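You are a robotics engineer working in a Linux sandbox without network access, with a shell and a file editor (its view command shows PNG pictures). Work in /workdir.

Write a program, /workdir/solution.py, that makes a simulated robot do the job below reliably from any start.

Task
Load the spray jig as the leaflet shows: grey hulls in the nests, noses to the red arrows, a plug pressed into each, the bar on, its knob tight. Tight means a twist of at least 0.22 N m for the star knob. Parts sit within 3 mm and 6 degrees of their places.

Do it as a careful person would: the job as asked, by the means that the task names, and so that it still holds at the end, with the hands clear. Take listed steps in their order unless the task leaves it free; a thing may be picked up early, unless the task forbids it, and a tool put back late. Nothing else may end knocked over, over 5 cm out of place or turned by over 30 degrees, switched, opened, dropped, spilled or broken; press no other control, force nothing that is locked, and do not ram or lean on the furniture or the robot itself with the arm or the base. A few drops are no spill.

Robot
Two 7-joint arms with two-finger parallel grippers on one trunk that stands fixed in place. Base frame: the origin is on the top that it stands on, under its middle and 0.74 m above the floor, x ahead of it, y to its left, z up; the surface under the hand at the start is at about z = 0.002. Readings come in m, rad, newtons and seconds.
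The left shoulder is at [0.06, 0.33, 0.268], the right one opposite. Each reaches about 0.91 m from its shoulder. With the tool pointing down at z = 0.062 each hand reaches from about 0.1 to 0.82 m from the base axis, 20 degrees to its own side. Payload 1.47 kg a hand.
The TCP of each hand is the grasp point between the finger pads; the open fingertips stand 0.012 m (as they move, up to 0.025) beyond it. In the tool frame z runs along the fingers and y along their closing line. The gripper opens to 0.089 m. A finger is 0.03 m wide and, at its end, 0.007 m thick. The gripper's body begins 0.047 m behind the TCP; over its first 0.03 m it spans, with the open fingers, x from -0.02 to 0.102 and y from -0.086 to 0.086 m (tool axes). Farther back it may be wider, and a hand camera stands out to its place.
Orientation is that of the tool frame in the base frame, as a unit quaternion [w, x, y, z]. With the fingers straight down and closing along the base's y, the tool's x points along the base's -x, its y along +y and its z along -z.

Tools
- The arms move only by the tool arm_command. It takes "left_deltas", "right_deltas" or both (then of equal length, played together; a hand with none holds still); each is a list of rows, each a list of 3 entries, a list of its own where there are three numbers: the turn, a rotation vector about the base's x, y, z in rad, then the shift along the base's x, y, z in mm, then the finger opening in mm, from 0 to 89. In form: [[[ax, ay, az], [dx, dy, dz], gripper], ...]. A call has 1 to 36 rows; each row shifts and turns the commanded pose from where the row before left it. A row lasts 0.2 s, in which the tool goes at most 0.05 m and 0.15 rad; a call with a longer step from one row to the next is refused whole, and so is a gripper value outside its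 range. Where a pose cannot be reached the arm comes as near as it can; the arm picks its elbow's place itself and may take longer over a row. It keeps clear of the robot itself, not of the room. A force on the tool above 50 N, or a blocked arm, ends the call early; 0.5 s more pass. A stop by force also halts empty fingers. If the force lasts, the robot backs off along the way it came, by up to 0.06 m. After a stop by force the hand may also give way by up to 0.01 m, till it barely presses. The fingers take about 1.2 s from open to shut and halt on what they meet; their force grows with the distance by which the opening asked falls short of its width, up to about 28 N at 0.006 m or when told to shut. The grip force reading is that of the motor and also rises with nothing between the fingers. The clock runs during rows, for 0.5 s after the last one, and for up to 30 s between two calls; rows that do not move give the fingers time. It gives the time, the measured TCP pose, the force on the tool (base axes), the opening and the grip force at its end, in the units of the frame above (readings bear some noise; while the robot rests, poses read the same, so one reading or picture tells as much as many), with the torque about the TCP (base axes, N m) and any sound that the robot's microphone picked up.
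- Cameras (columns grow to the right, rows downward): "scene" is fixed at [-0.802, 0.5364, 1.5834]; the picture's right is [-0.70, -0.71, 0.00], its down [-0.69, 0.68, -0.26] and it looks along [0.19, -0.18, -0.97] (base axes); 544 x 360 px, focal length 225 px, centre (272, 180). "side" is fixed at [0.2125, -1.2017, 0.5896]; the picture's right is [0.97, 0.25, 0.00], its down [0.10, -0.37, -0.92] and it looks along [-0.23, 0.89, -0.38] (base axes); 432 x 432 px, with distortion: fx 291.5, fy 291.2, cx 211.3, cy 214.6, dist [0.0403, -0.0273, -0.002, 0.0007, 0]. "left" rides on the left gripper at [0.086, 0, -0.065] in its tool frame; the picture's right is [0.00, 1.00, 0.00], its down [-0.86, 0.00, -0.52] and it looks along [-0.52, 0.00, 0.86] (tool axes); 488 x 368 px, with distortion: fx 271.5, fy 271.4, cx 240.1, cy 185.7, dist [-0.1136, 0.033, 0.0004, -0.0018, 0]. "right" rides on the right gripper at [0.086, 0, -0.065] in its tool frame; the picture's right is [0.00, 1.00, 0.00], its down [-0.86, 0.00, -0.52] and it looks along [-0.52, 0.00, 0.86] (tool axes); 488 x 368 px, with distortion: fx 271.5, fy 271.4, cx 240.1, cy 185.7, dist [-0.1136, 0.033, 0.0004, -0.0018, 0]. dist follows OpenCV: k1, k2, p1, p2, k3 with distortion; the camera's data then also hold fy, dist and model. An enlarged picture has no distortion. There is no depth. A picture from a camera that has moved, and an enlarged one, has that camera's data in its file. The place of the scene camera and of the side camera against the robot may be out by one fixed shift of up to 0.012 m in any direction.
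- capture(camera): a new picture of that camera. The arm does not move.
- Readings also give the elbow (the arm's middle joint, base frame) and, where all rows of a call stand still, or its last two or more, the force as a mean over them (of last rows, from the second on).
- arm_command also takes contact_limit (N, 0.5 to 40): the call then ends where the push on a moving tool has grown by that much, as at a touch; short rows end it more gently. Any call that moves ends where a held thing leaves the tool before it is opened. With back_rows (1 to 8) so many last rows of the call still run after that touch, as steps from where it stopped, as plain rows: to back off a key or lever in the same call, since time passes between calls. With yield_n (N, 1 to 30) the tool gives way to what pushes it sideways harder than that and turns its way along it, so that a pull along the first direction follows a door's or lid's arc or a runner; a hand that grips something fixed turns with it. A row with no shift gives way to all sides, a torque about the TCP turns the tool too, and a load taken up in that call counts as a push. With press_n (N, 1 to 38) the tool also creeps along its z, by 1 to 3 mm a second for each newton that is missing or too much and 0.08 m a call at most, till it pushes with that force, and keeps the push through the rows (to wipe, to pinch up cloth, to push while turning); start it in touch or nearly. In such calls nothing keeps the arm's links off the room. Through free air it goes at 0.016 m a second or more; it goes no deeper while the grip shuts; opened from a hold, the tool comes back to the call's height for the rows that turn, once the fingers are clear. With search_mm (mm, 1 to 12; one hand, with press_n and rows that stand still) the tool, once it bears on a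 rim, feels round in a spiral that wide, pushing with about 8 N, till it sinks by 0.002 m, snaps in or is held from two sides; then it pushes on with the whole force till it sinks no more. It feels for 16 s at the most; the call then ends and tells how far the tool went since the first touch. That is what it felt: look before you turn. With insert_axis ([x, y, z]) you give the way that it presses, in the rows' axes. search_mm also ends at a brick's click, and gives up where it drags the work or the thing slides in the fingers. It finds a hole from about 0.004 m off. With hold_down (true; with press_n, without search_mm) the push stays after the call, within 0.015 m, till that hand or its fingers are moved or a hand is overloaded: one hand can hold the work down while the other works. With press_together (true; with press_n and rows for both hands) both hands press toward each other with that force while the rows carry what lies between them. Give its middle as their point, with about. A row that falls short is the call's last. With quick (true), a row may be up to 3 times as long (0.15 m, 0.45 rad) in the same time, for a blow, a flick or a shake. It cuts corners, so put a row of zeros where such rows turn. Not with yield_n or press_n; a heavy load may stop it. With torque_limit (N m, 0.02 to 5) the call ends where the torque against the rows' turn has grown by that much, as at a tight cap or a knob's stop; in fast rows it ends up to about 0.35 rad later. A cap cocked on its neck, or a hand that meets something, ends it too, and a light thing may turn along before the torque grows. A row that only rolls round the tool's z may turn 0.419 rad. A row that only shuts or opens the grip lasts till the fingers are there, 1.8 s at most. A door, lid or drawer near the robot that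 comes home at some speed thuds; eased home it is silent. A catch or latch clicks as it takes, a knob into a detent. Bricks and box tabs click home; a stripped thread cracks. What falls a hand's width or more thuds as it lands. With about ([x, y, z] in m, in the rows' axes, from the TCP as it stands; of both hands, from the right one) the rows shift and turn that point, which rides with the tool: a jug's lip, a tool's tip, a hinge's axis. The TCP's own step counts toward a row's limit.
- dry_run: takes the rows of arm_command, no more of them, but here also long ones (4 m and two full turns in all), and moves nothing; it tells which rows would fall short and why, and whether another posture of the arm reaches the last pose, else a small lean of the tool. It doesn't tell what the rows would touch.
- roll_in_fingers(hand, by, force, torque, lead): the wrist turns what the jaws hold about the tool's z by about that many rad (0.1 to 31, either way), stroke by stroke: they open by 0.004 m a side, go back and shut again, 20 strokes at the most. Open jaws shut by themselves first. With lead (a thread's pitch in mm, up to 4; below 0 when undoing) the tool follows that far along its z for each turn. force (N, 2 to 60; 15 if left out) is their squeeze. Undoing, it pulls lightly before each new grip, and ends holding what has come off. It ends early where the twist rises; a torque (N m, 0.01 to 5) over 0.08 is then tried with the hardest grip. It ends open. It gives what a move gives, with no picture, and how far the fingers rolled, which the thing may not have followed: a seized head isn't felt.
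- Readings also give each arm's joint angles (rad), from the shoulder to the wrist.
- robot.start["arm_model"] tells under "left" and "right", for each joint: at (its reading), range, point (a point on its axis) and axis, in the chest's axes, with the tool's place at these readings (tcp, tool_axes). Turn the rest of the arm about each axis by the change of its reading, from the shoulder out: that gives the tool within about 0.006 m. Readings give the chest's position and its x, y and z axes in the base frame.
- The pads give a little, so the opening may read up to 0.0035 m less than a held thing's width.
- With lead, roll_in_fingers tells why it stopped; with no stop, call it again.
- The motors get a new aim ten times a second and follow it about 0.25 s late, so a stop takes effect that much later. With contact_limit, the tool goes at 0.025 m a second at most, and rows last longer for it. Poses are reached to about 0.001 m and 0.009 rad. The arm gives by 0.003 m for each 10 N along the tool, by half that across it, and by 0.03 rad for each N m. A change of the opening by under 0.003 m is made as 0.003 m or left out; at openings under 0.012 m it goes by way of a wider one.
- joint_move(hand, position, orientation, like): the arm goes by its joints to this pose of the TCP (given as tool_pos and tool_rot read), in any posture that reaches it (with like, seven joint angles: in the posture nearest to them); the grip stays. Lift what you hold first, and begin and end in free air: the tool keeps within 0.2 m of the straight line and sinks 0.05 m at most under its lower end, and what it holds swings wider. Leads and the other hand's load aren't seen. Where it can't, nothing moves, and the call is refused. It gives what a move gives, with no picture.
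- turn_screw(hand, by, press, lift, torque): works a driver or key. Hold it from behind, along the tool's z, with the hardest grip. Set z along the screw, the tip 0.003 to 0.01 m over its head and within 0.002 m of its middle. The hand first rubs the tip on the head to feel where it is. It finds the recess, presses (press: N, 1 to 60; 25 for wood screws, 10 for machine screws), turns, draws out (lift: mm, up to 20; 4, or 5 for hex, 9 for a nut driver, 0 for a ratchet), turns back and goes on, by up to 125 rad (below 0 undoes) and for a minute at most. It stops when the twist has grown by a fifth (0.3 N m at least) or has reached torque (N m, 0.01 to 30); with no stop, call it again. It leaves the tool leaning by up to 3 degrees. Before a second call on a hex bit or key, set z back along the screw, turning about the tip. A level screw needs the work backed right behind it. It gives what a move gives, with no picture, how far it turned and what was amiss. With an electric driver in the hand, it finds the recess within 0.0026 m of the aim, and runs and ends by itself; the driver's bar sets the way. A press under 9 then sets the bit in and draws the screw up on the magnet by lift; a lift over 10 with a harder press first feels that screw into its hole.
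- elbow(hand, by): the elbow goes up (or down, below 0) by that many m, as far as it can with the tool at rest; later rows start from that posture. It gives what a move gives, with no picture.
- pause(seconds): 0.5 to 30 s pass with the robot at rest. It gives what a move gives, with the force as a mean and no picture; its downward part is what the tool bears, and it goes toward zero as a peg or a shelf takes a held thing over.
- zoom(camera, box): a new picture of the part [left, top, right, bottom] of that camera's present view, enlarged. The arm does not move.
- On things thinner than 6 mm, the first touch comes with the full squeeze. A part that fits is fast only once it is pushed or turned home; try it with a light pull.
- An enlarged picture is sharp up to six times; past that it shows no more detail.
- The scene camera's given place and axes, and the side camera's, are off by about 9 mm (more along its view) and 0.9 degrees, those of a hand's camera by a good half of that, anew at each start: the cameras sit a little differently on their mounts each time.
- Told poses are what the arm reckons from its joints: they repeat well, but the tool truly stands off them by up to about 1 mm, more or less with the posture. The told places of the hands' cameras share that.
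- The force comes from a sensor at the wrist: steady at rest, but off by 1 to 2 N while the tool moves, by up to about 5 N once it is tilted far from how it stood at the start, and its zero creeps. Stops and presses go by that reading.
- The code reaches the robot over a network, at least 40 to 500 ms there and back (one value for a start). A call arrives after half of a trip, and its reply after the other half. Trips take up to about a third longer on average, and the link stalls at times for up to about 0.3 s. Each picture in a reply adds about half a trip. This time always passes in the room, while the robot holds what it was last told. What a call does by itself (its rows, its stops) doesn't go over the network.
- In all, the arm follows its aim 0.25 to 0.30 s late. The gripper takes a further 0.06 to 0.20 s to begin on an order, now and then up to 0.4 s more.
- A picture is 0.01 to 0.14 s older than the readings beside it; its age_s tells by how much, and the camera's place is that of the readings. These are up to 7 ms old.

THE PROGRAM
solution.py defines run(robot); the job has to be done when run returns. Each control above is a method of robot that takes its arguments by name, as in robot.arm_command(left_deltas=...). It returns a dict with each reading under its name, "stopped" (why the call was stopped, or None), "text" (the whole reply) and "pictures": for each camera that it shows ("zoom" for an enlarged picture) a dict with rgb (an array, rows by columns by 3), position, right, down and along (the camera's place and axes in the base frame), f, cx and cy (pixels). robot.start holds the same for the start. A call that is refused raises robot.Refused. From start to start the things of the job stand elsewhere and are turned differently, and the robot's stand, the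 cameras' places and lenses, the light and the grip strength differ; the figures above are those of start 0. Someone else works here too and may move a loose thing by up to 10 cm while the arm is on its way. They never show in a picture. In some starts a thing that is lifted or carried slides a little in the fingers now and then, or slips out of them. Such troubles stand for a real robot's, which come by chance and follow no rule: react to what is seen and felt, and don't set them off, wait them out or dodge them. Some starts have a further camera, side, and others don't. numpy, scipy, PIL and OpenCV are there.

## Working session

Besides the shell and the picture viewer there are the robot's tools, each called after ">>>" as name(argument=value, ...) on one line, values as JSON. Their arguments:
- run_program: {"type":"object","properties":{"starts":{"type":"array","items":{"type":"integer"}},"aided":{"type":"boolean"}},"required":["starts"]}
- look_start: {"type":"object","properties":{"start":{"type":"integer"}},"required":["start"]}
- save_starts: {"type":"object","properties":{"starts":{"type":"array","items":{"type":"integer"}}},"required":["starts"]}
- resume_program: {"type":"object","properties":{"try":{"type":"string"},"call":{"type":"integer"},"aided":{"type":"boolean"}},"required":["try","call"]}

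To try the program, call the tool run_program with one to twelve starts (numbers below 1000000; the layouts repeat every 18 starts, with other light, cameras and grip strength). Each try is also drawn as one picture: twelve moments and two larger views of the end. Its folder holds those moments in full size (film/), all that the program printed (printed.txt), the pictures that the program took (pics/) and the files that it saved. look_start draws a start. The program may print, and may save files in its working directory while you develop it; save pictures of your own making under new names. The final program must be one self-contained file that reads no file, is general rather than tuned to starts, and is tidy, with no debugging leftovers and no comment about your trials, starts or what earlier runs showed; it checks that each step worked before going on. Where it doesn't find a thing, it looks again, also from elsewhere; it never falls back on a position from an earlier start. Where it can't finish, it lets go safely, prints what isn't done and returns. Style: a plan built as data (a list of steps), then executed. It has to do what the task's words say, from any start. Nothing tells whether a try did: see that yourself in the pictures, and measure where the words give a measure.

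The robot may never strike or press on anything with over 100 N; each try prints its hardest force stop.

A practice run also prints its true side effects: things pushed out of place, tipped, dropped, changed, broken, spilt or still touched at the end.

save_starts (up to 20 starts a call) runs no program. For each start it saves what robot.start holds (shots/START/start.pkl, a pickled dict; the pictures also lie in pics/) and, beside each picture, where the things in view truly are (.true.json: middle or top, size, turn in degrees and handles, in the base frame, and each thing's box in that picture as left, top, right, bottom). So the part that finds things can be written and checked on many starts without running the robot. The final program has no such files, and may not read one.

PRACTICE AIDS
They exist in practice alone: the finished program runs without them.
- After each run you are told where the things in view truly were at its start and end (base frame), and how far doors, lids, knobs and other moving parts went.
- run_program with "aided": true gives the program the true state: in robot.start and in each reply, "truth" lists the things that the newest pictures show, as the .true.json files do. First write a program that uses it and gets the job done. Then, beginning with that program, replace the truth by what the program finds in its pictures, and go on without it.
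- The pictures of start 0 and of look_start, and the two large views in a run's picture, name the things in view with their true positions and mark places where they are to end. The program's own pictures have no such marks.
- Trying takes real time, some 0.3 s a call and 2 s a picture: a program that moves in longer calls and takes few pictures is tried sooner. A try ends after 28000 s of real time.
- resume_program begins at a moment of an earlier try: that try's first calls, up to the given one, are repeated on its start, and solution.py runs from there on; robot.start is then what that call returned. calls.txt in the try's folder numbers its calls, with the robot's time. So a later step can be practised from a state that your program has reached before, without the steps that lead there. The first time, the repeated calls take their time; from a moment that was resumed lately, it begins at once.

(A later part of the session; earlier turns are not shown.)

```bash
cd /workdir && cut -c1-200 runs/019_start0/printed.txt | head -250
```

```text
   #1 4s l travel<park<use<look_at [349.5 379.9 249.4] [-170.2   -0.1    0.2] q[-0.16 -0.63 -0.01  2.54 -0.    1.24  0.  ] E[-69 309 535] F[0.1, 0.0, 0.4] w88.9  
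   #2 8s r travel<look_at<overlook<find_jig [271.9   4.4 286.4] [-122.1   23.     0.3] q[ 0.99 -0.58  0.02  2.54  0.01  0.78 -0.01] E[  -5 -427  542] F[0.5, -0.4, 0.3] w88.9  
   #3 pic0 r look<look_at<overlook<find_jig
   #4 11s r travel<look_at<learn_jig [230.7 154.8 161.7] [157.2  14.9   0. ] q[ 1.33  0.24  0.    1.94 -0.3   1.02  1.9 ] E[  89 -212  540] F[-0.4, 0.6, -0.4] w88.9  
   #5 pic1 r look<look_at<learn_jig
   #6 15s r travel<look_at<learn_jig [257.6  56.  128.4] [-117.1   -0.1   -0.2] q[ 1.03  0.02  0.07  2.33  0.    0.8  -0.  ] E[  87 -278  560] F[0.3, 0.4, 0.0] w88.9  
   #7 pic2 r look<look_at<learn_jig
   #8 18s r travel<look_at<learn_jig [288.2 -34.  161.7] [-32.7  14.8  -0.2] q[ 0.82 -0.19 -0.04  2.45  0.3   0.96 -1.96] E[  59 -334  566] F[0.3, -0.3, -0.2] w88.9  
   #9 pic3 r look<look_at<learn_jig
      CAL [ 83.4   2.5 -65.5] [-2.3 -2.6  9.3] [314.7 59.2 0.6] yaw 179.7 up(0.0,0.0,1.00) res [0.2 0.1 0.1 0.2 0.1 0.1 0.  0.  0.3 0.  0.1 0.1 0.1 0.1]
done: jig located with the right camera
   #10 22s r travel<park<use<look_at [ 349.6 -370.8  249.3] [171.7   0.1   0.1] q[-0.15 -0.64  0.01  2.54  0.    1.24 -0.  ] E[ -71 -309  534] F[0.2, 0.0, 0.2] w88.9  
   #11 24s l travel<look_at<overlook<find_jig [277.4  97.5 288.1] [133.   23.   -0.4] q[ 0.8  -0.91  0.02  2.71  0.01  0.94 -0.01] E[-79 473 489] F[-0.2, 0.4, -0.1] w88.9  
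   #12 pic4 l look<look_at<overlook<find_jig
   #13 28s l travel<look_at<learn_jig [289.3  -1.6 163.6] [30.2 15.1  0.1] q[ 0.85 -0.1  -0.01  2.35  0.31  0.97 -1.96] E[ 76 312 565] F[0.0, 0.3, 0.2] w88.9  
   #14 pic5 l look<look_at<learn_jig
   #15 31s l travel<look_at<learn_jig [257.   67.2 130. ] [126.9   0.2   0.1] q[ 0.9  -0.33  0.03  2.68  0.01  0.79 -0.01] E[ 30 365 562] F[-0.3, -0.3, 0.4] w88.9  
   #16 pic6 l look<look_at<learn_jig
   #17 35s l travel<look_at<learn_jig [239.  117.8 163.6] [-133.1   15.2    0.1] q[ 1.   -0.55  0.05  2.74 -0.26  1.04  2.  ] E[ -1 419 546] F[-0.1, 0.0, -0.1] w88.9  
   #18 pic7 l look<look_at<learn_jig
      CAL [ 83.4  -5.5 -62.5] [ 4.5 14.  -5. ] [314.8 61.1 -0.0] yaw -179.6 up(0.0,0.0,1.00) res [0.8 0.5 0.3 0.5 0.3 0.3 0.3 1.1 0.4 0.1 0.5 0.5 0.4 0.5]
done: jig located with the left camera
   #19 39s l travel<look_at<overlook<search [282.9 391.2 249.6] [-163.5   22.9   -0.1] q[-0.25 -1.38 -0.    2.97 -0.02  1.16  0.04] E[-210  261  374] F[-0.1, 0.0, 0.0] w88.9  
   #20 pic8 l look<look_at<overlook<search
      sight hull [333.4 406.9 2.7] yaw -164.6 up(0.0,0.0,1.00) agree 0.79 | true [0.338, 0.408, 0.017] yaw -75.0 tilt 0 err [-1.7 -0.3 -3.5]
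      sight hull [307.5 485.0 2.8] yaw -159.8 up(0.0,0.0,1.00) agree 0.75 | true [0.313, 0.486, 0.017] yaw -70.0 tilt 0 err [-2.7  0.  -3.5]
      sight plug [222.1 370.0 2.7] yaw 0.0 up(0.0,0.0,1.00) agree 0.77 | true [0.224, 0.372, 0.015] yaw -72.0 tilt 0 err [-1.9 -2.  -3.3]
      sight plug [196.7 448.2 2.5] yaw 0.0 up(0.0,0.0,1.00) agree 0.70 | true [0.199, 0.45, 0.015] yaw -72.0 tilt 0 err [-2.3 -1.8 -3.5]
   #21 42s l set_fingers<pick<load<nest_hull [283.  391.1 249.9] [-163.4   23.     0.1] q[-0.25 -1.38 -0.    2.97 -0.02  1.16  0.04] E[-209  261  374] F[-0.4, 0.2, -0.2] w65.9  
   #22 44s l travel<pick<load<nest_hull [358.  414.2  97.4] [-164.5   -0.1    0.1] q[-0.24 -0.31 -0.04  2.78 -0.02  0.68  0.01] E[ 20 322 563] F[-0.1, 0.2, 0.6] w65.9  
   #23 pic9 l look<pick<load<nest_hull
      sight hull [333.2 407.6 5.4] yaw -164.5 up(0.0,0.0,1.00) agree 0.97 | true [0.338, 0.408, 0.017] yaw -75.0 tilt 0 err [-1.9  0.4 -0.9]
      sight hull [306.8 485.6 4.4] yaw -159.6 up(0.0,0.0,1.00) agree 0.94 | true [0.313, 0.486, 0.017] yaw -70.0 tilt 0 err [-3.4  0.7 -1.9]
   #24 46s l follow<pick<load<nest_hull [357.1 414.   56.2] [-164.5   -0.1    0.1] q[-0.24 -0.18 -0.04  2.82 -0.01  0.51  0.  ] E[ 59 332 566] F[-0.2, 0.1, 0.0] w65.9  
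   #25 pic10 l look<pick<load<nest_hull
      fit track hull x1 [333.1 407.9 5.6] yaw -164.5 up(0.0,0.0,1.00) moved [-0.1  0.3  0.2] agree [0.99] | true [0.338, 0.408, 0.017] yaw -75.0 tilt 0 err [-2.   0.7 -0.7]
      fit track hull x2 [333.4 407.9 5.8] yaw -164.5 up(0.0,0.0,1.00) moved [0.2 0.2 0.4] agree [0.97, 0.97] | true [0.338, 0.408, 0.017] yaw -75.0 tilt 0 err [-1.8  0.7 -0.5]
   #26 49s l feel<pick<load<nest_hull [357.4 413.9  35.2] [-164.5    0.1   -0.2] q[-0.24 -0.1  -0.04  2.83 -0.02  0.41  0.01] E[ 83 338 565] F[-0.2, 0.2, -0.1] w65.9  
   #27 pic11 l look<pick<load<nest_hull
      fit track hull x1 [332.9 407.9 5.6] yaw -164.5 up(0.0,0.0,1.00) moved [-0.4  0.  -0.1] agree [0.96] | true [0.338, 0.408, 0.017] yaw -75.0 tilt 0 err [-2.2  0.7 -0.6]
      fit track hull x3 [333.3 407.9 5.8] yaw -164.5 up(0.0,0.0,1.00) moved [-0.1  0.1  0. ] agree [0.94, 0.98, 0.97] | true [0.338, 0.408, 0.017] yaw -75.0 tilt 0 err [-1.8  0.7 -0.4]
   #28 51s l set_fingers<pick<load<nest_hull [357.5 413.9  35.5] [-164.5    0.3   -0.2] q[-0.24 -0.1  -0.04  2.83 -0.02  0.41  0.01] E[ 82 338 565] F[0.1, 0.2, 0.3] w49.9  
   #29 pic12 l look<see_grip<pick<load
      fit see_grip hull x1 [332.2 408.2 5.6] yaw -164.1 up(0.4,-0.1,1.00) moved [-1.2  0.8 -0.2] agree [0.96] | true [0.338, 0.409, 0.017] yaw -75.0 tilt 0 err [-2.8 -0.  -0.7]
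   #30 54s l follow<pick<load<nest_hull [357.5 414.5 108.2] [-164.5    0.3   -0.2] q[-0.24 -0.35 -0.04  2.78 -0.03  0.72  0.01] E[  9 320 561] F[-0.1, 0.1, -1.0] w49.9  
   #31 pic13 l look<see_grip<regard<pick
      fit see_grip hull x1 [332.1 408.7 78.2] yaw -164.1 up(0.4,-0.1,1.00) moved [-1.4  0.8 -0.3] agree [0.97] | true [0.338, 0.409, 0.089] yaw -75.0 tilt 0 err [-2.9  0.6 -0.1]
   #32 56s l travel<bring<insert<load [339.4 106.5 108.1] [-179.4    0.1   -0.2] q[ 0.63 -0.18  0.04  2.61  0.    0.7   0.68] E[ 59 328 566] F[-0.1, 0.2, -0.9] w49.9  
   #33 pic14 l look<see_grip<regard<bring
      fit see_grip hull x1 [313.5 107.5 78.2] yaw -179.1 up(0.4,-0.2,1.00) moved [-0.9  1.1 -0.2] agree [0.91] | true [0.319, 0.107, 0.089] yaw -90.0 tilt 0 err [-2.4  0.5 -0. ]
   #34 58s l follow<touch_down<insert<load [339.6 107.7  47.7] [-179.4    0.3    0.1] q[ 0.62 -0.    0.05  2.66 -0.    0.48  0.69] E[101 298 561] F[0.0, -0.2, -0.7] w49.9  
   #35 60s l feel<touch_down<insert<load [340.  106.5  39.8] [-179.4    0.3    0. ] q[ 0.62  0.03  0.05  2.66 -0.01  0.45  0.69] E[108 293 559] F[0.4, -0.9, 0.4] w49.9 TOUCH 
   #36 62s l set_fingers<release<nest_hull [339.3 107.5  39.9] [-179.4    0.3    0.1] q[ 0.62  0.02  0.05  2.66 -0.01  0.45  0.69] E[107 293 560] F[-0.2, 0.0, 0.2] w61.2  
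   #37 64s l follow<release<nest_hull [338.  108.3  98.4] [-179.4    0.3    0.1] q[ 0.62 -0.16  0.05  2.63  0.01  0.66  0.68] E[ 63 325 566] F[-0.1, 0.0, -0.2] w61.2  
   #38 pic15 l look<inspect<nest_hull
      fit inspect hull x1 [314.0 107.5 10.0] yaw -179.4 up(0.0,0.0,1.00) moved [-0.4  0.5  0. ] agree [0.99] | true [0.319, 0.107, 0.021] yaw -90.0 tilt 0 err [-2.   0.6 -0.3]
done: hull in nest 2
   #39 66s l travel<look_at<overlook<search [283.  391.  248.9] [-163.4   23.3    0.3] q[-0.25 -1.4  -0.01  2.97 -0.02  1.16  0.04] E[-211  262  371] F[-0.2, 0.1, -0.4] w60.8  
   #40 pic16 l look<look_at<overlook<search
      sight hull [316.6 96.5 3.2] yaw 179.4 up(0.0,0.0,1.00) agree 0.72 | true [0.319, 0.107, 0.021] yaw -90.0 tilt 0 err [  0.6 -10.5  -7. ]
      sight hull [308.5 484.3 2.9] yaw -159.5 up(0.0,0.0,1.00) agree 0.79 | true [0.313, 0.486, 0.017] yaw -70.0 tilt 0 err [-1.7 -0.6 -3.4]
      sight plug [223.1 369.2 2.8] yaw 0.0 up(0.0,0.0,1.00) agree 0.71 | true [0.224, 0.372, 0.015] yaw -72.0 tilt 0 err [-0.9 -2.8 -3.2]
   #41 68s l set_fingers<pick<load<nest_hull [283.2 390.8 249.1] [-163.4   23.3    0.1] q[-0.25 -1.39 -0.    2.97 -0.02  1.16  0.04] E[-211  262  372] F[-0.2, 0.2, -0.4] w65.1  
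   #42 70s l travel<pick<load<nest_hull [332.2 493.2  97.4] [-159.4   -0.     0.1] q[-0.52 -0.29 -0.02  2.76 -0.01  0.67 -0.18] E[ 31 315 564] F[-0.1, -0.1, 0.1] w65.1  
   #43 pic17 l look<pick<load<nest_hull
      sight hull [308.0 485.5 5.3] yaw -159.5 up(0.0,0.0,1.00) agree 0.97 | true [0.313, 0.486, 0.017] yaw -70.0 tilt 0 err [-2.2  0.5 -0.9]
   #44 73s l follow<pick<load<nest_hull [331.6 493.8  56.7] [-159.4    0.1    0. ] q[-0.52 -0.15 -0.02  2.79 -0.01  0.5  -0.18] E[ 66 335 566] F[-0.3, 0.2, 0.0] w64.7  
   #45 pic18 l look<pick<load<nest_hull
      fit track hull x1 [308.3 485.4 5.9] yaw -159.4 up(0.0,0.0,1.00) moved [ 0.3 -0.1  0.6] agree [0.95] | true [0.313, 0.486, 0.017] yaw -70.0 tilt 0 err [-1.9  0.5 -0.3]
      fit track hull x2 [308.4 485.6 6.1] yaw -159.5 up(0.0,0.0,1.00) moved [0.5 0.1 0.7] agree [0.95, 0.94] | true [0.313, 0.486, 0.017] yaw -70.0 tilt 0 err [-1.8  0.6 -0.2]
   #46 75s l feel<pick<load<nest_hull [331.5 494.4  35.8] [-159.4    0.1    0. ] q[-0.52 -0.07 -0.03  2.8  -0.    0.42 -0.18] E[ 86 347 564] F[-0.2, 0.0, 0.0] w64.7  
   #47 pic19 l look<pick<load<nest_hull
      fit track hull x1 [307.6 485.8 5.6] yaw -159.5 up(0.0,0.0,1.00) moved [-0.9  0.2 -0.5] agree [0.97] | true [0.313, 0.486, 0.017] yaw -70.0 tilt 0 err [-2.6  0.8 -0.6]
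      fit track hull x3 [308.3 485.7 6.0] yaw -159.5 up(0.0,0.0,1.00) moved [-0.2  0.1 -0.1] agree [0.97, 0.95, 0.96] | true [0.313, 0.486, 0.017] yaw -70.0 tilt 0 err [-1.9  0.7 -0.2]
   #48 78s l set_fingers<pick<load<nest_hull [331.6 494.5  36.1] [-159.4    0.1    0. ] q[-0.52 -0.07 -0.03  2.8  -0.    0.42 -0.18] E[ 86 347 564] F[-0.2, 0.0, 0.0] w49.5  
   #49 pic20 l look<see_grip<pick<load
      fit see_grip hull x1 [307.0 486.3 5.7] yaw -158.8 up(0.2,0.1,1.00) moved [-1.3  0.6 -0.3] agree [0.94] | true [0.313, 0.487, 0.017] yaw -69.0 tilt 0 err [-3.2  0.4 -0.5]
   #50 80s l follow<pick<load<nest_hull [331.6 494.7 108. ] [-159.4    0.1    0. ] q[-0.52 -0.32 -0.03  2.74 -0.01  0.71 -0.18] E[ 23 311 563] F[0.1, -0.1, -0.9] w49.5  
   #51 pic21 l look<see_grip<regard<pick
      fit see_grip hull x1 [307.0 486.5 77.6] yaw -158.8 up(0.1,0.1,1.00) moved [-1.2  0.6 -0.3] agree [0.95] | true [0.312, 0.487, 0.088] yaw -69.0 tilt 0 err [-2.2  0.6  0.4]
   #52 82s l travel<bring<insert<load [338.5 180.9 108.2] [-179.5    0.2    0.2] q[ 0.48 -0.33  0.01  2.75  0.    0.71  0.5 ] E[ 20 350 562] F[0.2, 0.1, -0.7] w49.5  
   #53 pic22 l look<see_grip<regard<bring
      fit see_grip hull x1 [312.5 181.6 77.7] yaw -178.9 up(0.1,0.3,1.00) moved [-1.1  1.  -0.4] agree [0.96] | true [0.318, 0.181, 0.089] yaw -89.0 tilt 0 err [-2.5  0.7 -0.6]
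   #54 85s l follow<touch_down<insert<load [339.1 181.7  47.8] [-179.4    0.1    0.1] q[ 0.48 -0.12  0.01  2.8   0.    0.47  0.49] E[ 74 322 565] F[-0.4, 0.3, -0.6] w49.5  
   #55 87s l feel<touch_down<insert<load [339.4 180.8  40.1] [-179.5    0.1    0.2] q[ 0.48 -0.09  0.02  2.8   0.01  0.43  0.49] E[ 82 318 565] F[0.4, -0.2, 0.6] w49.5 TOUCH 
   #56 88s l set_fingers<release<nest_hull [338.5 181.4  40.2] [-179.5    0.1    0.2] q[ 0.48 -0.1   0.02  2.8   0.01  0.43  0.49] E[ 81 318 565] F[0.2, 0.2, 0.2] w60.1  
   #57 90s l follow<release<nest_hull [337.3 181.8  99. ] [-179.5   -0.1   -0.1] q[ 0.47 -0.3   0.02  2.76  0.01  0.68  0.49] E[ 27 346 563] F[0.2, 0.2, 0.0] w60.1  
   #58 pic23 l look<inspect<nest_hull
      fit inspect hull x1 [313.5 181.1 10.0] yaw -179.0 up(0.0,0.0,1.00) moved [-0.4 -0.   0. ] agree [1.0] | true [0.319, 0.18, 0.021] yaw -90.0 tilt 0 err [-2.5  1.1 -0.3]
done: hull in nest 1
   #59 92s l travel<park<use<look_at [349.3 491.6 250.1] [-151.2   -0.1   -0.1] q[-0.52 -0.49  0.01  2.44  0.    1.19 -0.01] E[-19 284 551] F[0.2, -0.2, 0.1] w60.1  
   #60 94s r travel<look_at<overlook<search [ 286.7 -293.3  246.8] [-171.7   23.1    0.3] q[ 0.16 -1.4   0.01  2.98 -0.    1.16  0.02] E[-217 -375  369] F[-0.2, -0.6, -0.7] w88.9  
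   #61 pic24 r look<look_at<overlook<search
      sight hull [464.3 -318.6 4.0] yaw -173.9 up(0.0,0.0,1.00) agree 0.85 | true [0.468, -0.318, 0.017] yaw -84.0 tilt 0 err [-0.7 -0.3 -2.2]
      sight hull [460.7 -235.8 4.3] yaw 10.0 up(0.0,0.0,1.00) agree 0.82 | true [0.456, -0.237, 0.017] yaw 100.0 tilt 0 err [ 1.7  0.7 -2. ]
      sight plug [348.9 -335.3 2.9] yaw 0.0 up(0.0,0.0,1.00) agree 1.00 | true [0.349, -0.335, 0.015] yaw -82.0 tilt 0 err [-0.1 -0.3 -3.1]
      sight plug [337.4 -252.9 3.0] yaw 0.0 up(0.0,0.0,1.00) agree 1.00 | true [0.338, -0.254, 0.015] yaw -82.0 tilt 0 err [-0.6  1.1 -3. ]
   #62 97s r set_fingers<pick<load<nest_hull [ 286.8 -293.6  247. ] [-171.3   23.     0.3] q[ 0.16 -1.4   0.    2.98 -0.    1.16  0.01] E[-216 -375  370] F[-0.3, -0.2, -0.4] w65.9  
   #63 99s r travel<pick<load<nest_hull [ 489.2 -316.2   97.1] [-173.9   -0.1   -0.2] q[ 0.05  0.07 -0.02  2.37  0.01  0.7  -0.08] E[ 134 -327  556] F[0.4, -0.4, -0.1] w65.9  
   #64 pic25 r look<pick<load<nest_hull
      sight hull [463.8 -318.7 6.1] yaw -174.1 up(0.0,0.0,1.00) agree 0.99 | true [0.468, -0.318, 0.017] yaw -84.0 tilt 0 err [-1.2 -0.4 -0.1]
      sight hull [459.7 -235.8 5.4] yaw 9.6 up(0.0,0.0,1.00) agree 0.95 | true [0.456, -0.237, 0.017] yaw 100.0 tilt 0 err [ 0.7  0.7 -0.9]
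   #65 102s r follow<pick<load<nest_hull [ 488.3 -316.    57.1] [-173.9    0.1    0.2] q[ 0.05  0.17 -0.02  2.4   0.    0.57 -0.07] E[ 160 -326  548] F[0.1, 0.0, 0.1] w65.9  
   #66 pic26 r look<pick<load<nest_hull
      fit track hull x1 [464.3 -318.4 6.6] yaw -174.2 up(0.0,0.0,1.00) moved [0.5 0.3 0.5] agree [0.96] | true [0.468, -0.318, 0.017] yaw -84.0 tilt 0 err [-0.7 -0.1  0.4]
      fit track hull x2 [464.1 -318.6 6.5] yaw -174.1 up(0.0,0.0,1.00) moved [0.3 0.2 0.3] agree [0.97, 0.97] | true [0.468, -0.318, 0.017] yaw -84.0 tilt 0 err [-0.9 -0.3  0.2]
   #67 104s r feel<pick<load<nest_hull [ 488.4 -316.    36.5] [-174.4   -0.     0.2] q[ 0.05  0.22 -0.02  2.4   0.    0.52 -0.06] E[ 175 -325  542] F[-0.3, 0.0, -0.2] w65.9  
   #68 pic27 r look<pick<load<nest_hull
      fit track hull x1 [464.2 -318.4 6.4] yaw -174.1 up(0.0,0.0,1.00) moved [ 0.1  0.2 -0.1] agree [0.97] | true [0.468, -0.318, 0.017] yaw -84.0 tilt 0 err [-0.8 -0.1  0.2]
      fit track hull x3 [464.0 -318.5 6.4] yaw -174.1 up(0.0,0.0,1.00) moved [-0.   0.1 -0.1] agree [0.97, 0.96, 0.97] | true [0.468, -0.318, 0.017] yaw -84.0 tilt 0 err [-1.  -0.2  0.1]
   #69 107s r set_fingers<pick<load<nest_hull [ 488.6 -316.    36.7] [-174.4   -0.     0.2] q[ 0.05  0.22 -0.02  2.4   0.    0.52 -0.06] E[ 175 -325  542] F[0.1, 0.3, 0.5] w49.9  
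   #70 pic28 r look<see_grip<pick<load
      fit see_grip hull x1 [464.1 -318.4 6.4] yaw -174.5 up(-0.0,0.2,1.00) moved [0.  0.1 0. ] agree [0.97] | true [0.468, -0.318, 0.017] yaw -84.0 tilt 0 err [-1.  -0.1  0.1]
   #71 109s r follow<pick<load<nest_hull [ 488.8 -315.9  108.6] [-174.4    0.1    0.1] q[ 0.05  0.05 -0.02  2.36 -0.    0.73 -0.06] E[ 126 -328  558] F[0.4, 0.2, -1.2] w49.9  
   #72 pic29 r look<see_grip<regard<pick
      fit see_grip hull x1 [464.2 -318.3 78.1] yaw -174.4 up(-0.1,0.1,1.00) moved [-0.1  0.1 -0.1] agree [0.97] | true [0.468, -0.318, 0.088] yaw -84.0 tilt 0 err [-0.8  0.   0.9]
   #73 112s r travel<bring<insert<load [ 330.5 -180.2  108.7] [-150.8    0.1   -0.2] q[ 0.51 -0.35 -0.    2.77  0.    0.72 -0.01] E[  15 -356  561] F[-0.1, 0.1, -1.1] w49.9  
< truncated lines 118-143 >
...ull
      fit track hull x1 [460.1 -236.4 6.4] yaw 9.8 up(0.0,0.0,1.00) moved [ 0.1 -0.1 -0.2] agree [0.97] | true [0.456, -0.237, 0.017] yaw 100.0 tilt 0 err [1.2 0.1 0.2]
      fit track hull x3 [460.0 -236.3 6.5] yaw 9.7 up(0.0,0.0,1.00) moved [ 0.  -0.1 -0.1] agree [1.0, 0.93, 0.97] | true [0.456, -0.237, 0.017] yaw 100.0 tilt 0 err [1.1 0.2 0.2]
   #90 136s r set_fingers<pick<load<nest_hull [ 431.9 -240.6   39.3] [-170.4   12.3    0.1] q[ 0.2   0.04  0.03  2.75 -0.1   0.14  0.16] E[ 123 -316  559] F[-0.6, -0.7, 0.4] w49.9  
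   #91 pic36 r look<see_grip<pick<load
      fit see_grip hull x1 [460.8 -235.7 6.3] yaw 9.5 up(0.6,0.2,1.00) moved [ 0.8  0.2 -0.2] agree [0.94] | true [0.457, -0.236, 0.017] yaw 100.0 tilt 0 err [ 1.  -0.2  0.1]
   #92 139s r follow<pick<load<nest_hull [ 432.8 -240.3  112. ] [-170.4   12.3   -0. ] q[ 0.21 -0.21  0.04  2.71 -0.02  0.43  0.09] E[  50 -330  566] F[-0.1, -0.3, -1.2] w49.9  
   #93 pic37 r look<see_grip<regard<pick
      fit see_grip hull x1 [461.7 -235.4 78.9] yaw 9.5 up(0.6,0.1,1.00) moved [ 0.8  0.2 -0.3] agree [0.94] | true [0.458, -0.236, 0.089] yaw 100.0 tilt 0 err [0.8 0.1 0.7]
   #94 143s r travel<bring<insert<load [342.7 -60.8 110.5] [-0.2 12.3 -0.1] q[ 0.63  0.04  0.06  2.34  0.17  0.94 -2.55] E[ 109 -290  559] F[0.4, 0.0, -0.9] w49.9  
   #95 pic38 r look<see_grip<regard<bring
      fit see_grip hull x1 [313.3 -60.9 77.4] yaw 179.7 up(-0.6,0.1,1.00) moved [-0.9 -0.1 -0.2] agree [0.95] | true [0.318, -0.06, 0.088] yaw -90.0 tilt 0 err [-1.8 -0.9  0.2]
   #96 145s r follow<touch_down<insert<load [342.7 -61.2  51.4] [-0.4 12.2 -0.2] q[ 0.63  0.17  0.07  2.39  0.18  0.76 -2.58] E[ 139 -268  548] F[0.0, 0.1, -0.7] w49.5  
   #97 147s r feel<touch_down<insert<load [342.9 -60.9  43.9] [-0.3 12.4 -0. ] q[ 0.63  0.19  0.08  2.38  0.18  0.74 -2.58] E[ 144 -264  546] F[0.9, 0.1, 0.9] w49.5 TOUCH 
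   #98 148s r set_fingers<release<nest_hull [342.9 -60.9  43.8] [-0.4 12.4 -0.2] q[ 0.63  0.19  0.08  2.38  0.18  0.74 -2.58] E[ 144 -264  546] F[0.5, 0.0, 0.1] w60.1  
   #99 150s r follow<release<nest_hull [342.3 -60.9 102. ] [-0.3 12.4 -0. ] q[ 0.61  0.05  0.08  2.35  0.17  0.91 -2.56] E[ 112 -288  558] F[0.2, 0.0, 0.0] w60.1  
   #100 pic39 r look<inspect<nest_hull
      fit inspect hull x1 [313.4 -60.6 10.6] yaw 179.5 up(0.0,0.0,1.00) moved [-0.8  0.2  0. ] agree [1.0] | true [0.318, -0.06, 0.021] yaw -90.0 tilt 0 err [-1.6 -0.6  0.4]
done: hull in nest 4
   #101 154s r travel<look_at<overlook<search [ 286.1 -294.2  247. ] [-171.9   23.1   -0.1] q[ 0.16 -1.4   0.    2.98 -0.    1.16  0.02] E[-217 -374  368] F[-0.5, 0.0, -0.3] w60.1  
   #102 pic40 r look<look_at<overlook<search
      sight hull [314.2 -54.4 4.0] yaw 179.4 up(0.0,0.0,1.00) agree 0.78 | true [0.318, -0.06, 0.021] yaw -90.0 tilt 0 err [-0.8  5.6 -6.3]
      sight plug [349.1 -335.3 2.7] yaw 0.0 up(0.0,0.0,1.00) agree 1.00 | true [0.349, -0.335, 0.015] yaw -82.0 tilt 0 err [ 0.1 -0.3 -3.3]
      sight plug [337.6 -252.9 3.1] yaw 0.0 up(0.0,0.0,1.00) agree 1.00 | true [0.338, -0.254, 0.015] yaw -82.0 tilt 0 err [-0.4  1.1 -2.9]
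      sight knob [160.5 -114.5 2.3] yaw 38.5 up(0.0,0.0,1.00) agree 0.82 | true [0.158, -0.115, 0.011] yaw 157.0 tilt 0 err [2.5 0.5 1.8]
   #103 157s r set_fingers<pick<load<press_plug [ 286.1 -294.1  246.7] [-171.8   23.    -0.1] q[ 0.16 -1.4   0.    2.98 -0.    1.16  0.02] E[-217 -374  369] F[-0.2, -0.1, -0.3] w42.1  
   #104 159s r travel<pick<load<press_plug [ 337.5 -252.5  101.8] [-150.1   -0.1   -0.1] q[ 0.28 -0.41 -0.01  2.84 -0.    0.71 -0.25] E[  -7 -350  557] F[-0.3, -0.2, 0.3] w42.1  
   #105 pic41 r look<pick<load<press_plug
      sight plug [347.0 -337.2 3.6] yaw 0.0 up(0.0,0.0,1.00) agree 1.00 | true [0.349, -0.335, 0.015] yaw -82.0 tilt 0 err [-2.  -2.2 -2.4]
      sight plug [335.8 -254.1 4.3] yaw 0.0 up(0.0,0.0,1.00) agree 1.00 | true [0.338, -0.254, 0.015] yaw -82.0 tilt 0 err [-2.2 -0.1 -1.7]
   #106 161s r follow<pick<load<press_plug [ 336.3 -253.8   58.4] [-150.1    0.    -0.1] q[ 0.28 -0.26 -0.01  2.89 -0.    0.52 -0.25] E[  35 -338  565] F[0.0, -0.1, 0.0] w42.1  
   #107 pic42 r look<pick<load<press_plug
      fit track plug x1 [336.4 -254.2 5.0] yaw 0.0 up(0.0,0.0,1.00) moved [ 0.6 -0.1  0.7] agree [1.0] | true [0.338, -0.254, 0.015] yaw -82.0 tilt 0 err [-1.6 -0.2 -1. ]
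      fit track plug x2 [336.3 -254.1 4.9] yaw 0.0 up(0.0,0.0,1.00) moved [0.5 0.  0.7] agree [0.97, 1.0] | true [0.338, -0.254, 0.015] yaw -82.0 tilt 0 err [-1.7 -0.1 -1.1]
   #108 164s r feel<pick<load<press_plug [ 336.3 -254.5   36.8] [-150.1    0.    -0.1] q[ 0.28 -0.17 -0.01  2.9   0.    0.42 -0.26] E[  62 -330  566] F[0.0, 0.0, 0.1] w42.1  
   #109 pic43 r look<pick<load<press_plug
      fit track plug x1 [336.0 -254.6 5.0] yaw 0.0 up(0.0,0.0,1.00) moved [-0.3 -0.5  0.1] agree [0.99] | true [0.338, -0.254, 0.015] yaw -82.0 tilt 0 err [-2.  -0.6 -1. ]
      fit track plug x3 [336.5 -254.0 5.4] yaw 0.0 up(0.0,0.0,1.00) moved [0.3 0.  0.5] agree [0.94, 1.0, 0.94] | true [0.338, -0.254, 0.015] yaw -82.0 tilt 0 err [-1.5 -0.  -0.6]
   #110 166s r set_fingers<pick<load<press_plug [ 336.4 -254.4   36.9] [-150.1    0.    -0.1] q[ 0.27 -0.17 -0.01  2.9  -0.    0.42 -0.26] E[  61 -330  566] F[0.0, 0.0, 0.4] w25.0  
   #111 pic44 r look<see_grip<pick<load
      fit see_grip plug x1 [335.0 -254.9 4.2] yaw 28.6 up(1.1,0.5,1.00) moved [-1.6 -0.7 -1.2] agree [0.97] | true [0.337, -0.254, 0.015] yaw -82.0 tilt 0 err [-1.8 -0.8 -1.8]
   #112 168s r follow<pick<load<press_plug [ 336.4 -253.9  109.2] [-150.1    0.    -0.1] q[ 0.27 -0.44 -0.    2.84 -0.    0.74 -0.25] E[ -15 -351  555] F[-0.3, -0.4, 0.2] w25.0  
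   #113 pic45 r look<see_grip<regard<pick
      fit see_grip plug x1 [334.7 -254.4 76.2] yaw 28.6 up(0.6,0.2,1.00) moved [-2.  -0.7 -1.5] agree [1.0] | true [0.337, -0.253, 0.087] yaw -82.0 tilt 0 err [-2.2 -1.4 -1.8]
   #114 171s r travel<bring<insert<load [315.8  11.4 109.3] [-119.    0.    0.] q[ 0.81  0.04  0.12  2.37 -0.    0.73 -0.13] E[  99 -280  559] F[-0.5, -0.2, -0.1] w25.0  
   #115 pic46 r look<see_grip<regard<bring
      fit see_grip plug x1 [315.0 10.3 76.5] yaw 59.7 up(-0.2,-0.4,1.00) moved [-1.  -1.3 -1.3] agree [0.89] | true [0.316, 0.013, 0.087] yaw -51.0 tilt 0 err [-1.1 -2.7 -1.5]
   #116 174s r follow<touch_down<insert<load [315.2  13.3  68. ] [-119.    0.    0.] q[ 0.81  0.14  0.12  2.4  -0.03  0.61 -0.11] E[ 119 -259  551] F[-0.3, -0.2, 0.2] w26.1  
   #117 176s r feel<touch_down<insert<load [315.5  13.5  56.8] [-119.    0.    0.] q[ 0.9   0.17  0.03  2.4  -0.01  0.58 -0.13] E[ 121 -250  548] F[0.0, -0.6, 1.1] w26.1 TOUCH 
   #118 178s r set_fingers<release<press_plug [315.4  13.5  56.6] [-119.    0.    0.] q[ 0.9   0.17  0.03  2.4  -0.01  0.58 -0.13] E[ 121 -250  548] F[0.3, -0.2, 0.1] w36.7  
   #119 179s r follow<release<press_plug [315.7  14.  102. ] [-119.    0.    0.] q[ 0.9   0.06  0.04  2.37 -0.    0.71 -0.13] E[ 102 -274  557] F[-0.2, -0.4, 0.1] w36.7  
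   #120 181s r set_fingers<press_plug [315.7  13.9 101.8] [-119.    0.    0.] q[ 0.9   0.06  0.04  2.37 -0.    0.71 -0.13] E[ 102 -274  557] F[-0.2, -0.5, -0.2] w0.0  
   #121 182s r travel<press_plug [315.7  13.9 101.7] [-126.8    0.     0. ] q[ 0.9   0.06  0.03  2.37 -0.    0.71  0.  ] E[ 102 -274  557] F[0.5, -0.2, 0.3] w0.0  
   #122 184s r follow<press_plug [315.4  13.2  73. ] [-126.8    0.     0. ] q[ 0.9   0.12  0.04  2.39 -0.01  0.62  0.  ] E[ 114 -260  552] F[-0.4, -0.1, 0.1] w0.0  
   #123 188s r feel<press_plug [315.6  13.6  66.6] [-126.8    0.     0. ] q[ 0.89  0.14  0.04  2.39 -0.01  0.61  0.01] E[ 117 -256  551] F[-0.8, -0.3, 0.0] w0.0 TOUCH {'heard': 'snap'}
   #124 189s r follow<press_plug [315.5  13.  102.4] [-126.8    0.     0. ] q[ 0.89  0.06  0.04  2.37 -0.    0.71  0.  ] E[ 102 -275  558] F[0.4, -0.5, 0.1] w0.0  
   #125 191s r set_fingers<press_plug [315.5  13.  102.2] [-126.8    0.     0. ] q[ 0.89  0.06  0.04  2.37 -0.    0.71  0.  ] E[ 102 -275  558] F[0.5, -0.5, -0.1] w59.7  
   #126 pic47 r look<inspect<press_plug
      fit inspect plug x1 [315.7 13.9 24.8] yaw 179.7 up(0.0,0.0,1.00) moved [0.1 0.6 0. ] agree [0.94] | true [0.316, 0.015, 0.033] yaw -51.0 tilt 0 err [-0.3 -1.1  0.8]
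done: plug in hull 3
   #127 194s r travel<look_at<overlook<search [ 286.7 -293.6  247. ] [-171.5   22.9   -0. ] q[ 0.16 -1.4   0.    2.98 -0.    1.16  0.02] E[-216 -375  370] F[-0.8, -0.2, -0.3] w59.7  
   #128 pic48 r look<look_at<overlook<search
      sight hull [313.1 -55.2 3.8] yaw 179.1 up(0.0,0.0,1.00) agree 0.79 | true [0.318, -0.06, 0.021] yaw -90.0 tilt 0 err [-1.9  4.8 -6.4]
      sight plug [348.4 -335.4 2.7] yaw 0.0 up(0.0,0.0,1.00) agree 1.00 | true [0.349, -0.335, 0.015] yaw -82.0 tilt 0 err [-0.6 -0.4 -3.3]
      sight knob [159.5 -115.2 2.4] yaw 38.1 up(0.0,0.0,1.00) agree 0.81 | true [0.158, -0.115, 0.011] yaw 157.0 tilt 0 err [ 1.5 -0.2  1.9]
   #129 196s r set_fingers<pick<load<press_plug [ 286.8 -293.5  247. ] [-171.5   23.    -0. ] q[ 0.16 -1.4   0.    2.98 -0.    1.16  0.02] E[-216 -375  369] F[-0.8, -0.6, -0.3] w41.7  
   #130 199s r travel<pick<load<press_plug [ 347.9 -335.5  100.8] [180.   -0.1   0. ] q[-0.01 -0.41 -0.01  2.85 -0.01  0.71 -0.02] E[ -10 -330  557] F[0.2, 0.0, -0.3] w41.7  
   #131 pic49 r look<pick<load<press_plug
      sight plug [347.2 -334.7 3.4] yaw 0.0 up(0.0,0.0,1.00) agree 1.00 | true [0.349, -0.335, 0.015] yaw -82.0 tilt 0 err [-1.8  0.3 -2.6]
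   #132 201s r follow<pick<load<press_plug [ 347.4 -334.5   59.5] [-179.9    0.     0. ] q[-0.01 -0.27 -0.01  2.89 -0.01  0.52 -0.01] E[  33 -330  565] F[0.1, 0.1, 0.3] w41.7  
   #133 pic50 r look<pick<load<press_plug
      fit track plug x1 [347.8 -334.9 4.9] yaw 0.0 up(0.0,0.0,1.00) moved [ 0.6 -0.2  1.5] agree [1.0] | true [0.349, -0.335, 0.015] yaw -82.0 tilt 0 err [-1.2  0.1 -1.1]
      fit track plug x2 [347.9 -334.8 4.8] yaw 0.0 up(0.0,0.0,1.00) moved [ 0.7 -0.1  1.5] agree [0.98, 1.0] | true [0.349, -0.335, 0.015] yaw -82.0 tilt 0 err [-1.1  0.2 -1.2]
   #134 203s r feel<pick<load<press_plug [ 348.  -334.8   36.6] [-179.9    0.     0. ] q[-0.01 -0.17 -0.01  2.89 -0.    0.41 -0.01] E[  63 -331  566] F[-0.2, 0.0, 0.2] w41.7  
   #135 pic51 r look<pick<load<press_plug
      fit track plug x1 [347.3 -335.2 4.9] yaw 0.0 up(0.0,0.0,1.00) moved [-0.6 -0.4  0.1] agree [1.0] | true [0.349, -0.335, 0.015] yaw -82.0 tilt 0 err [-1.7 -0.2 -1.1]
      fit track plug x3 [348.2 -334.9 5.5] yaw 0.0 up(0.0,0.0,1.00) moved [ 0.3 -0.1  0.6] agree [0.97, 1.0, 0.91] | true [0.349, -0.335, 0.015] yaw -82.0 tilt 0 err [-0.8  0.1 -0.5]
   #136 205s r set_fingers<pick<load<press_plug [ 348.1 -334.8   36.8] [-179.9    0.     0. ] q[-0.01 -0.17 -0.01  2.89 -0.    0.42 -0.01] E[  63 -331  566] F[-0.1, -0.1, 0.4] w25.0  
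   #137 pic52 r look<see_grip<pick<load
      fit see_grip plug x1 [346.5 -334.6 4.5] yaw 0.1 up(0.9,-0.0,1.00) moved [-1.7  0.2 -0.9] agree [0.97] | true [0.349, -0.334, 0.015] yaw -81.0 tilt 2 err [-2.4 -0.6 -1.5]
   #138 208s r follow<pick<load<press_plug [ 348.1 -335.2  109.5] [-179.9    0.     0. ] q[-0.01 -0.44 -0.01  2.84 -0.01  0.74 -0.01] E[ -17 -330  556] F[0.1, -0.2, 0.4] w25.0  
   #139 pic53 r look<see_grip<regard<pick
      fit see_grip plug x1 [346.2 -334.9 77.0] yaw 0.1 up(0.4,-0.0,1.00) moved [-2.   0.3 -1.2] agree [0.97] | true [0.349, -0.335, 0.088] yaw -81.0 tilt 2 err [-2.7  0.1 -2. ]
   #140 210s r travel<bring<insert<load [312.9 -59.6 109.3] [-120.1    0.1    0.2] q[ 0.82 -0.14 -0.    2.57 -0.    0.71 -0.22] E[  68 -321  565] F[-0.2, -0.1, -0.5] w25.0  
   #141 pic54 r look<see_grip<regard<bring
      fit see_grip plug x1 [311.6 -61.3 76.5] yaw 59.9 up(-0.4,-0.3,1.00) moved [-1.5 -1.8 -1.4] agree [0.94] | true [0.314, -0.06, 0.087] yaw -22.0 tilt 2 err [-2.5 -1.3 -1.5]
   #142 212s r follow<touch_down<insert<load [313.2 -61.3  67.4] [-120.4   -0.2    0. ] q[ 0.82 -0.03 -0.    2.6  -0.    0.56 -0.22] E[  91 -297  562] F[-0.2, 0.0, -0.1] w25.7  
   #143 214s r feel<touch_down<insert<load [313.7 -60.6  56.9] [-120.4    0.     0. ] q[ 0.82  0.01  0.    2.61  0.    0.53 -0.22] E[  98 -290  561] F[0.3, 0.3, 1.7] w26.1 TOUCH 
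   #144 216s r set_fingers<release<press_plug [313.7 -60.7  56.7] [-120.4   -0.2    0. ] q[ 0.82  0.01  0.    2.61  0.    0.53 -0.22] E[  98 -290  561] F[0.2, 0.0, 0.3] w36.3  
   #145 218s r follow<release<press_plug [313.3 -61.5 102.6] [-120.4    0.     0. ] q[ 0.81 -0.12  0.    2.58  0.    0.69 -0.23] E[  71 -318  565] F[0.3, 0.1, 0.1] w36.3  
   #146 219s r set_fingers<press_plug [313.3 -61.5 102.5] [-120.4    0.     0. ] q[ 0.81 -0.12  0.    2.58  0.    0.69 -0.23] E[  71 -318  565] F[0.5, 0.1, 0.2] w0.0  
   #147 220s r travel<press_plug [313.2 -61.3 102.4] [-133.3    0.     0. ] q[ 0.79 -0.12  0.03  2.58  0.    0.69 -0.  ] E[  71 -317  565] F[0.3, 0.1, 0.1] w0.0  
   #148 222s r follow<press_plug [313.  -60.4  72.7] [-133.3   -0.1   -0. ] q[ 0.79 -0.04  0.03  2.6   0.    0.58  0.  ] E[  88 -300  563] F[0.2, -0.1, -0.3] w0.0  
   #149 226s r feel<press_plug [314.  -60.6  66.5] [-133.3   -0.1   -0. ] q[ 0.78 -0.02  0.03  2.6   0.    0.56  0.  ] E[  92 -296  562] F[-0.7, -0.8, 1.2] w0.0 TOUCH {'heard': 'snap'}
   #150 228s r follow<press_plug [313.5 -60.6 101.8] [-133.3    0.     0. ] q[ 0.78 -0.12  0.04  2.58  0.01  0.68 -0.  ] E[  71 -316  565] F[-0.3, -0.3, 0.1] w0.0  
   #151 229s r set_fingers<press_plug [313.8 -60.6 102.8] [-133.3    0.     0. ] q[ 0.78 -0.12  0.04  2.57  0.01  0.69 -0.  ] E[  71 -317  565] F[0.4, 0.0, 0.2] w60.1  
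   #152 pic55 r look<inspect<press_plug
      fit inspect plug x1 [313.8 -60.1 24.8] yaw 179.7 up(0.0,0.0,1.00) moved [0.4 0.7 0. ] agree [0.93] | true [0.314, -0.059, 0.033] yaw -21.0 tilt 0 err [-0.2 -1.1  0.8]
done: plug in hull 4
   #153 232s r travel<park<use<look_at [ 349.7 -368.9  250.1] [172.3  -0.   -0.1] q[-0.13 -0.64 -0.    2.54 -0.    1.24  0.  ] E[ -72 -313  534] F[0.0, -0.2, -0.3] w60.1  
   #154 234s l travel<look_at<overlook<search [283.6 390.6 249.7] [-163.4   23.1    0.1] q[-0.25 -1.39  0.    2.97 -0.02  1.16  0.04] E[-210  261  373] F[0.0, 0.4, -0.1] w60.1  
   #155 pic56 l look<look_at<overlook<search
      sight hull [316.7 97.4 3.3] yaw -179.7 up(0.0,0.0,1.00) agree 0.74 | true [0.319, 0.107, 0.021] yaw -90.0 tilt 0 err [ 0.7 -9.5 -6.9]
      sight hull [315.8 173.6 3.0] yaw -178.8 up(0.0,0.0,1.00) agree 0.76 | true [0.319, 0.18, 0.021] yaw -90.0 tilt 0 err [-0.2 -6.3 -7.3]
      sight plug [223.0 369.5 2.5] yaw 0.0 up(0.0,0.0,1.00) agree 0.72 | true [0.224, 0.372, 0.015] yaw -72.0 tilt 0 err [-1.  -2.5 -3.5]
   #156 236s l set_fingers<pick<load<press_plug [283.7 390.9 249.9] [-163.4   23.     0.1] q[-0.25 -1.38 -0.    2.97 -0.02  1.16  0.04] E[-209  261  374] F[0.0, 0.4, -0.1] w42.1  
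   #157 238s l travel<pick<load<press_plug [223.2 369.9 105.9] [-179.9  -21.9    0.1] q[-0.16 -0.57 -0.    2.9  -0.06  1.19 -0.13] E[-52 312 543] F[0.5, 0.3, 0.0] w42.1  
   #158 pic57 l look<pick<load<press_plug
```

```bash
cd /workdir && cat > L <<'E'
#!/bin/bash
# compact log: L run from to
sed -E 's/ q\[[^]]*\] E\[[^]]*\]//; s/ +/ /g; s/up\(0.0,0.0,1.00\) //; s/\[ /[/g' runs/$1*/printed.txt | sed -n "${2:-1},${3:-\$}p" | cut -c1-${W:-210}
E
chmod +x L; ./L 019_start0 250 315
```

```text
 #158 pic57 l look<pick<load<press_plug
 sight plug [221.2 372.8 4.5] yaw 0.0 agree 1.00 | true [0.224, 0.372, 0.015] yaw -72.0 tilt 0 err [-2.8 0.8 -1.5]
 sight plug [194.7 451.9 4.2] yaw 0.0 agree 1.00 | true [0.199, 0.45, 0.015] yaw -72.0 tilt 0 err [-4.3 1.9 -1.8]
 #159 240s l follow<pick<load<press_plug [221. 372.7 62.9] [179.8 -22. 0. ] F[0.2, 0.2, -0.2] w42.1 
 #160 pic58 l look<pick<load<press_plug
 fit track plug x1 [222.0 373.1 5.5] yaw 0.0 moved [0.8 0.3 1. ] agree [1.0] | true [0.224, 0.372, 0.015] yaw -72.0 tilt 0 err [-2. 1.1 -0.5]
 fit track plug x2 [222.2 373.0 5.6] yaw 0.0 moved [0.9 0.2 1.1] agree [1.0, 1.0] | true [0.224, 0.372, 0.015] yaw -72.0 tilt 0 err [-1.8 1. -0.4]
 #161 243s l feel<pick<load<press_plug [222.1 373.1 41.4] [179.8 -22. 0. ] F[0.3, -0.1, 0.1] w42.1 
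 #162 pic59 l look<pick<load<press_plug
 fit track plug x1 [221.6 373.3 5.6] yaw 0.0 moved [-0.6 0.3 0.1] agree [0.99] | true [0.224, 0.372, 0.015] yaw -72.0 tilt 0 err [-2.4 1.3 -0.4]
 fit track plug x3 [222.5 373.1 5.9] yaw 0.0 moved [0.3 0.1 0.3] agree [0.99, 1.0, 0.9] | true [0.224, 0.372, 0.015] yaw -72.0 tilt 0 err [-1.5 1.1 -0.1]
 #163 245s l set_fingers<pick<load<press_plug [222.2 373.1 41.6] [-179.9 -22. 0.2] F[0.1, -0.1, 0.5] w25.0 
 #164 pic60 l look<see_grip<pick<load
 fit see_grip plug x1 [220.7 374.6 5.2] yaw 0.1 up(2.6,0.2,1.00) moved [-1.8 1.6 -0.6] agree [0.86] | true [0.224, 0.373, 0.015] yaw -72.0 tilt 0 err [-2.9 1.7 -0.8]
 #165 247s l follow<pick<load<press_plug [222.2 372.4 113.6] [-179.9 -22. 0.2] F[0.4, 0.0, 0.0] w25.0 
 #166 pic61 l look<see_grip<regard<pick
 fit see_grip plug x1 [219.1 373.6 76.3] yaw 0.2 up(1.2,0.2,1.00) moved [-3.4 1.3 -1.6] agree [0.86] | true [0.224, 0.372, 0.087] yaw -72.0 tilt 0 err [-4.7 1.7 -1.7]
 #167 250s l travel<bring<insert<load [316.1 106.7 114.4] [150.5 -23.5 0.2] F[0.1, 0.1, 0.3] w25.0 
 #168 pic62 l look<see_grip<regard<bring
 fit see_grip plug x1 [313.8 109.5 77.4] yaw -29.4 up(2.3,-1.0,1.00) moved [-0.2 2.1 -0.4] agree [0.76] | true [0.316, 0.106, 0.087] yaw -102.0 tilt 2 err [-1.8 3.4 -0.7]
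 #169 253s l follow<touch_down<insert<load [316.1 106.7 72.5] [150.5 -23.6 0.1] F[0.3, 0.3, 0.1] w26.1 
 #170 255s l feel<touch_down<insert<load [316.4 106. 61.3] [150.6 -23.1 -0.3] F[0.3, 0.0, 0.9] w26.1 TOUCH 
 #171 256s l set_fingers<release<press_plug [316.4 106. 61.3] [150.6 -23.1 -0.3] F[0.4, 0.1, 0.3] w37.1 
 #172 258s l follow<release<press_plug [315.9 106.3 107.1] [150.6 -23.1 -0.3] F[0.2, 0.4, 0.1] w37.4 
 #173 260s l set_fingers<press_plug [316. 106.2 106.9] [150.6 -23.6 -0.3] F[0.2, 0.3, 0.2] w0.0 
 #174 261s l travel<press_plug [313.8 106.7 102.9] [138.6 0. 0.1] F[0.2, 0.4, 0.1] w0.0 
 #175 263s l follow<press_plug [314.1 107.2 72.2] [138.6 -0.1 0. ] F[0.3, 0.4, 0.0] w0.0 
 #176 267s l feel<press_plug [314.2 107.2 66.4] [138.6 -0.1 0. ] F[0.0, 0.3, 1.3] w0.0 TOUCH {'heard': 'snap'}
 #177 268s l follow<press_plug [314.1 107.9 102.5] [139. 0. 0.1] F[0.1, 0.5, -0.2] w0.0 
 #178 270s l set_fingers<press_plug [314.1 108. 102.4] [139. -0.1 0. ] F[0.2, 0.5, -0.3] w59.7 
 #179 pic63 l look<inspect<press_plug
 fit inspect plug x1 [316.7 107.7 24.2] yaw -179.6 moved [2.6 0.6 0. ] agree [0.95] | true [0.317, 0.105, 0.033] yaw -102.0 tilt 0 err [-0.3 2.7 0.2]
plug in hull 2: the plug is not on its seat
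 #180 272s l follow<recover [314.1 108. 102.4] [139. -0.1 0. ] F[0.2, 0.5, -0.3] w59.7 
 #181 274s l travel<look_at<overlook<search [273.2 136.5 249.9] [138.7 22.9 -0.1] F[0.5, 0.4, 0.2] w59.7 
 #182 pic64 l look<look_at<overlook<search
 sight hull [313.3 181.5 3.0] yaw 179.5 agree 0.72 | true [0.319, 0.18, 0.021] yaw -90.0 tilt 0 err [-2.7 1.5 -7.3]
 sight plug [314.7 -74.2 2.8] yaw 0.0 agree 0.86 | true [0.314, -0.059, 0.033] yaw -21.0 tilt 0 err [0.7 -15.2 -21.2]
 sight plug [316.0 6.8 3.2] yaw 0.0 agree 0.85 | true [0.316, 0.015, 0.033] yaw -51.0 tilt 0 err [0. -8.2 -20.8]
 sight plug [316.0 105.6 3.3] yaw 0.0 agree 0.60 | true [0.317, 0.105, 0.033] yaw -102.0 tilt 0 err [-1. 0.6 -20.7]
 sight bar [436.0 64.7 3.8] yaw -95.1 agree 0.78 | true [0.438, 0.065, 0.008] yaw -96.0 tilt 0 err [-2. -0.3 1.8]
 sight knob [159.5 -116.7 2.2] yaw 38.2 agree 0.88 | true [0.158, -0.115, 0.011] yaw 157.0 tilt 0 err [1.5 -1.7 1.7]
plug in hull 2: the plug is out of reach
 #183 278s l follow<recover [273.4 136.4 249.9] [138.8 22.8 -0.1] F[0.4, 0.1, -0.1] w59.7 
 #184 279s l travel<look_at<overlook<search [273.4 136.4 249.9] [138.8 22.8 -0.1] F[0.4, 0.2, 0.0] w59.7 
 #185 pic65 l look<look_at<overlook<search
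 sight hull [313.0 181.6 3.4] yaw -179.8 agree 0.72 | true [0.319, 0.18, 0.021] yaw -90.0 tilt 0 err [-3. 1.6 -6.9]
 sight plug [314.5 -73.7 2.8] yaw 0.0 agree 0.81 | true [0.314, -0.059, 0.033] yaw -21.0 tilt 0 err [0.5 -14.7 -21.2]
 sight plug [315.6 7.0 3.3] yaw 0.0 agree 0.86 | true [0.316, 0.015, 0.033] yaw -51.0 tilt 0 err [-0.4 -8. -20.7]
 sight plug [317.0 105.3 3.3] yaw 0.0 agree 0.56 | true [0.317, 0.105, 0.033] yaw -102.0 tilt 0 err [0. 0.3 -20.7]
 sight bar [435.8 65.6 3.4] yaw -95.0 agree 0.80 | true [0.438, 0.065, 0.008] yaw -96.0 tilt 0 err [-2.2 0.6 1.4]
 sight knob [159.4 -116.5 2.3] yaw 37.9 agree 0.83 | true [0.158, -0.115, 0.011] yaw 157.0 tilt 0 err [1.4 -1.5 1.8]
plug in hull 2: the plug is out of reach
 #186 284s l follow<recover [273.4 136.4 249.9] [138.8 22.8 -0.1] F[0.4, 0.2, 0.0] w59.7 
 #187 285s l travel<look_at<overlook<search [273.4 136.4 249.9] [138.8 22.8 -0.1] F[0.3, 0.1, 0.0] w59.7 
 #188 pic66 l look<look_at<overlook<search
 sight hull [313.0 181.5 2.9] yaw -179.7 agree 0.72 | true [0.319, 0.18, 0.021] yaw -90.0 tilt 0 err [-3. 1.6 -7.3]
 sight plug [314.5 -74.1 2.8] yaw 0.0 agree 0.87 | true [0.314, -0.059, 0.033] yaw -21.0 tilt 0 err [0.5 -15.1 -21.2]
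 sight plug [315.7 7.0 3.3] yaw 0.0 agree 0.86 | true [0.316, 0.015, 0.033] yaw -51.0 tilt 0 err [-0.3 -8. -20.7]
 sight plug [317.0 105.5 3.3] yaw 0.0 agree 0.59 | true [0.317, 0.105, 0.033] yaw -102.0 tilt 0 err [0. 0.5 -20.7]
 sight bar [435.7 65.3 3.5] yaw -95.0 agree 0.84 | true [0.438, 0.065, 0.008] yaw -96.0 tilt 0 err [-2.3 0.3 1.5]
 sight knob [159.2 -116.8 1.9] yaw 37.9 agree 0.88 | true [0.158, -0.115, 0.011] yaw 157.0 tilt 0 err [1.2 -1.8 1.4]
plug in hull 2: the plug is out of reach
 #189 290s l follow<recover [273.4 136.4 249.9] [138.8 22.8 -0.1] F[0.3, 0.2, 0.1] w59.7 
Not done: plug in hull 2; plug in hull 1; bar on its posts; knob tight; hands clear
END real 317s cpu 21s robot 290s calls 189 pics 67
```

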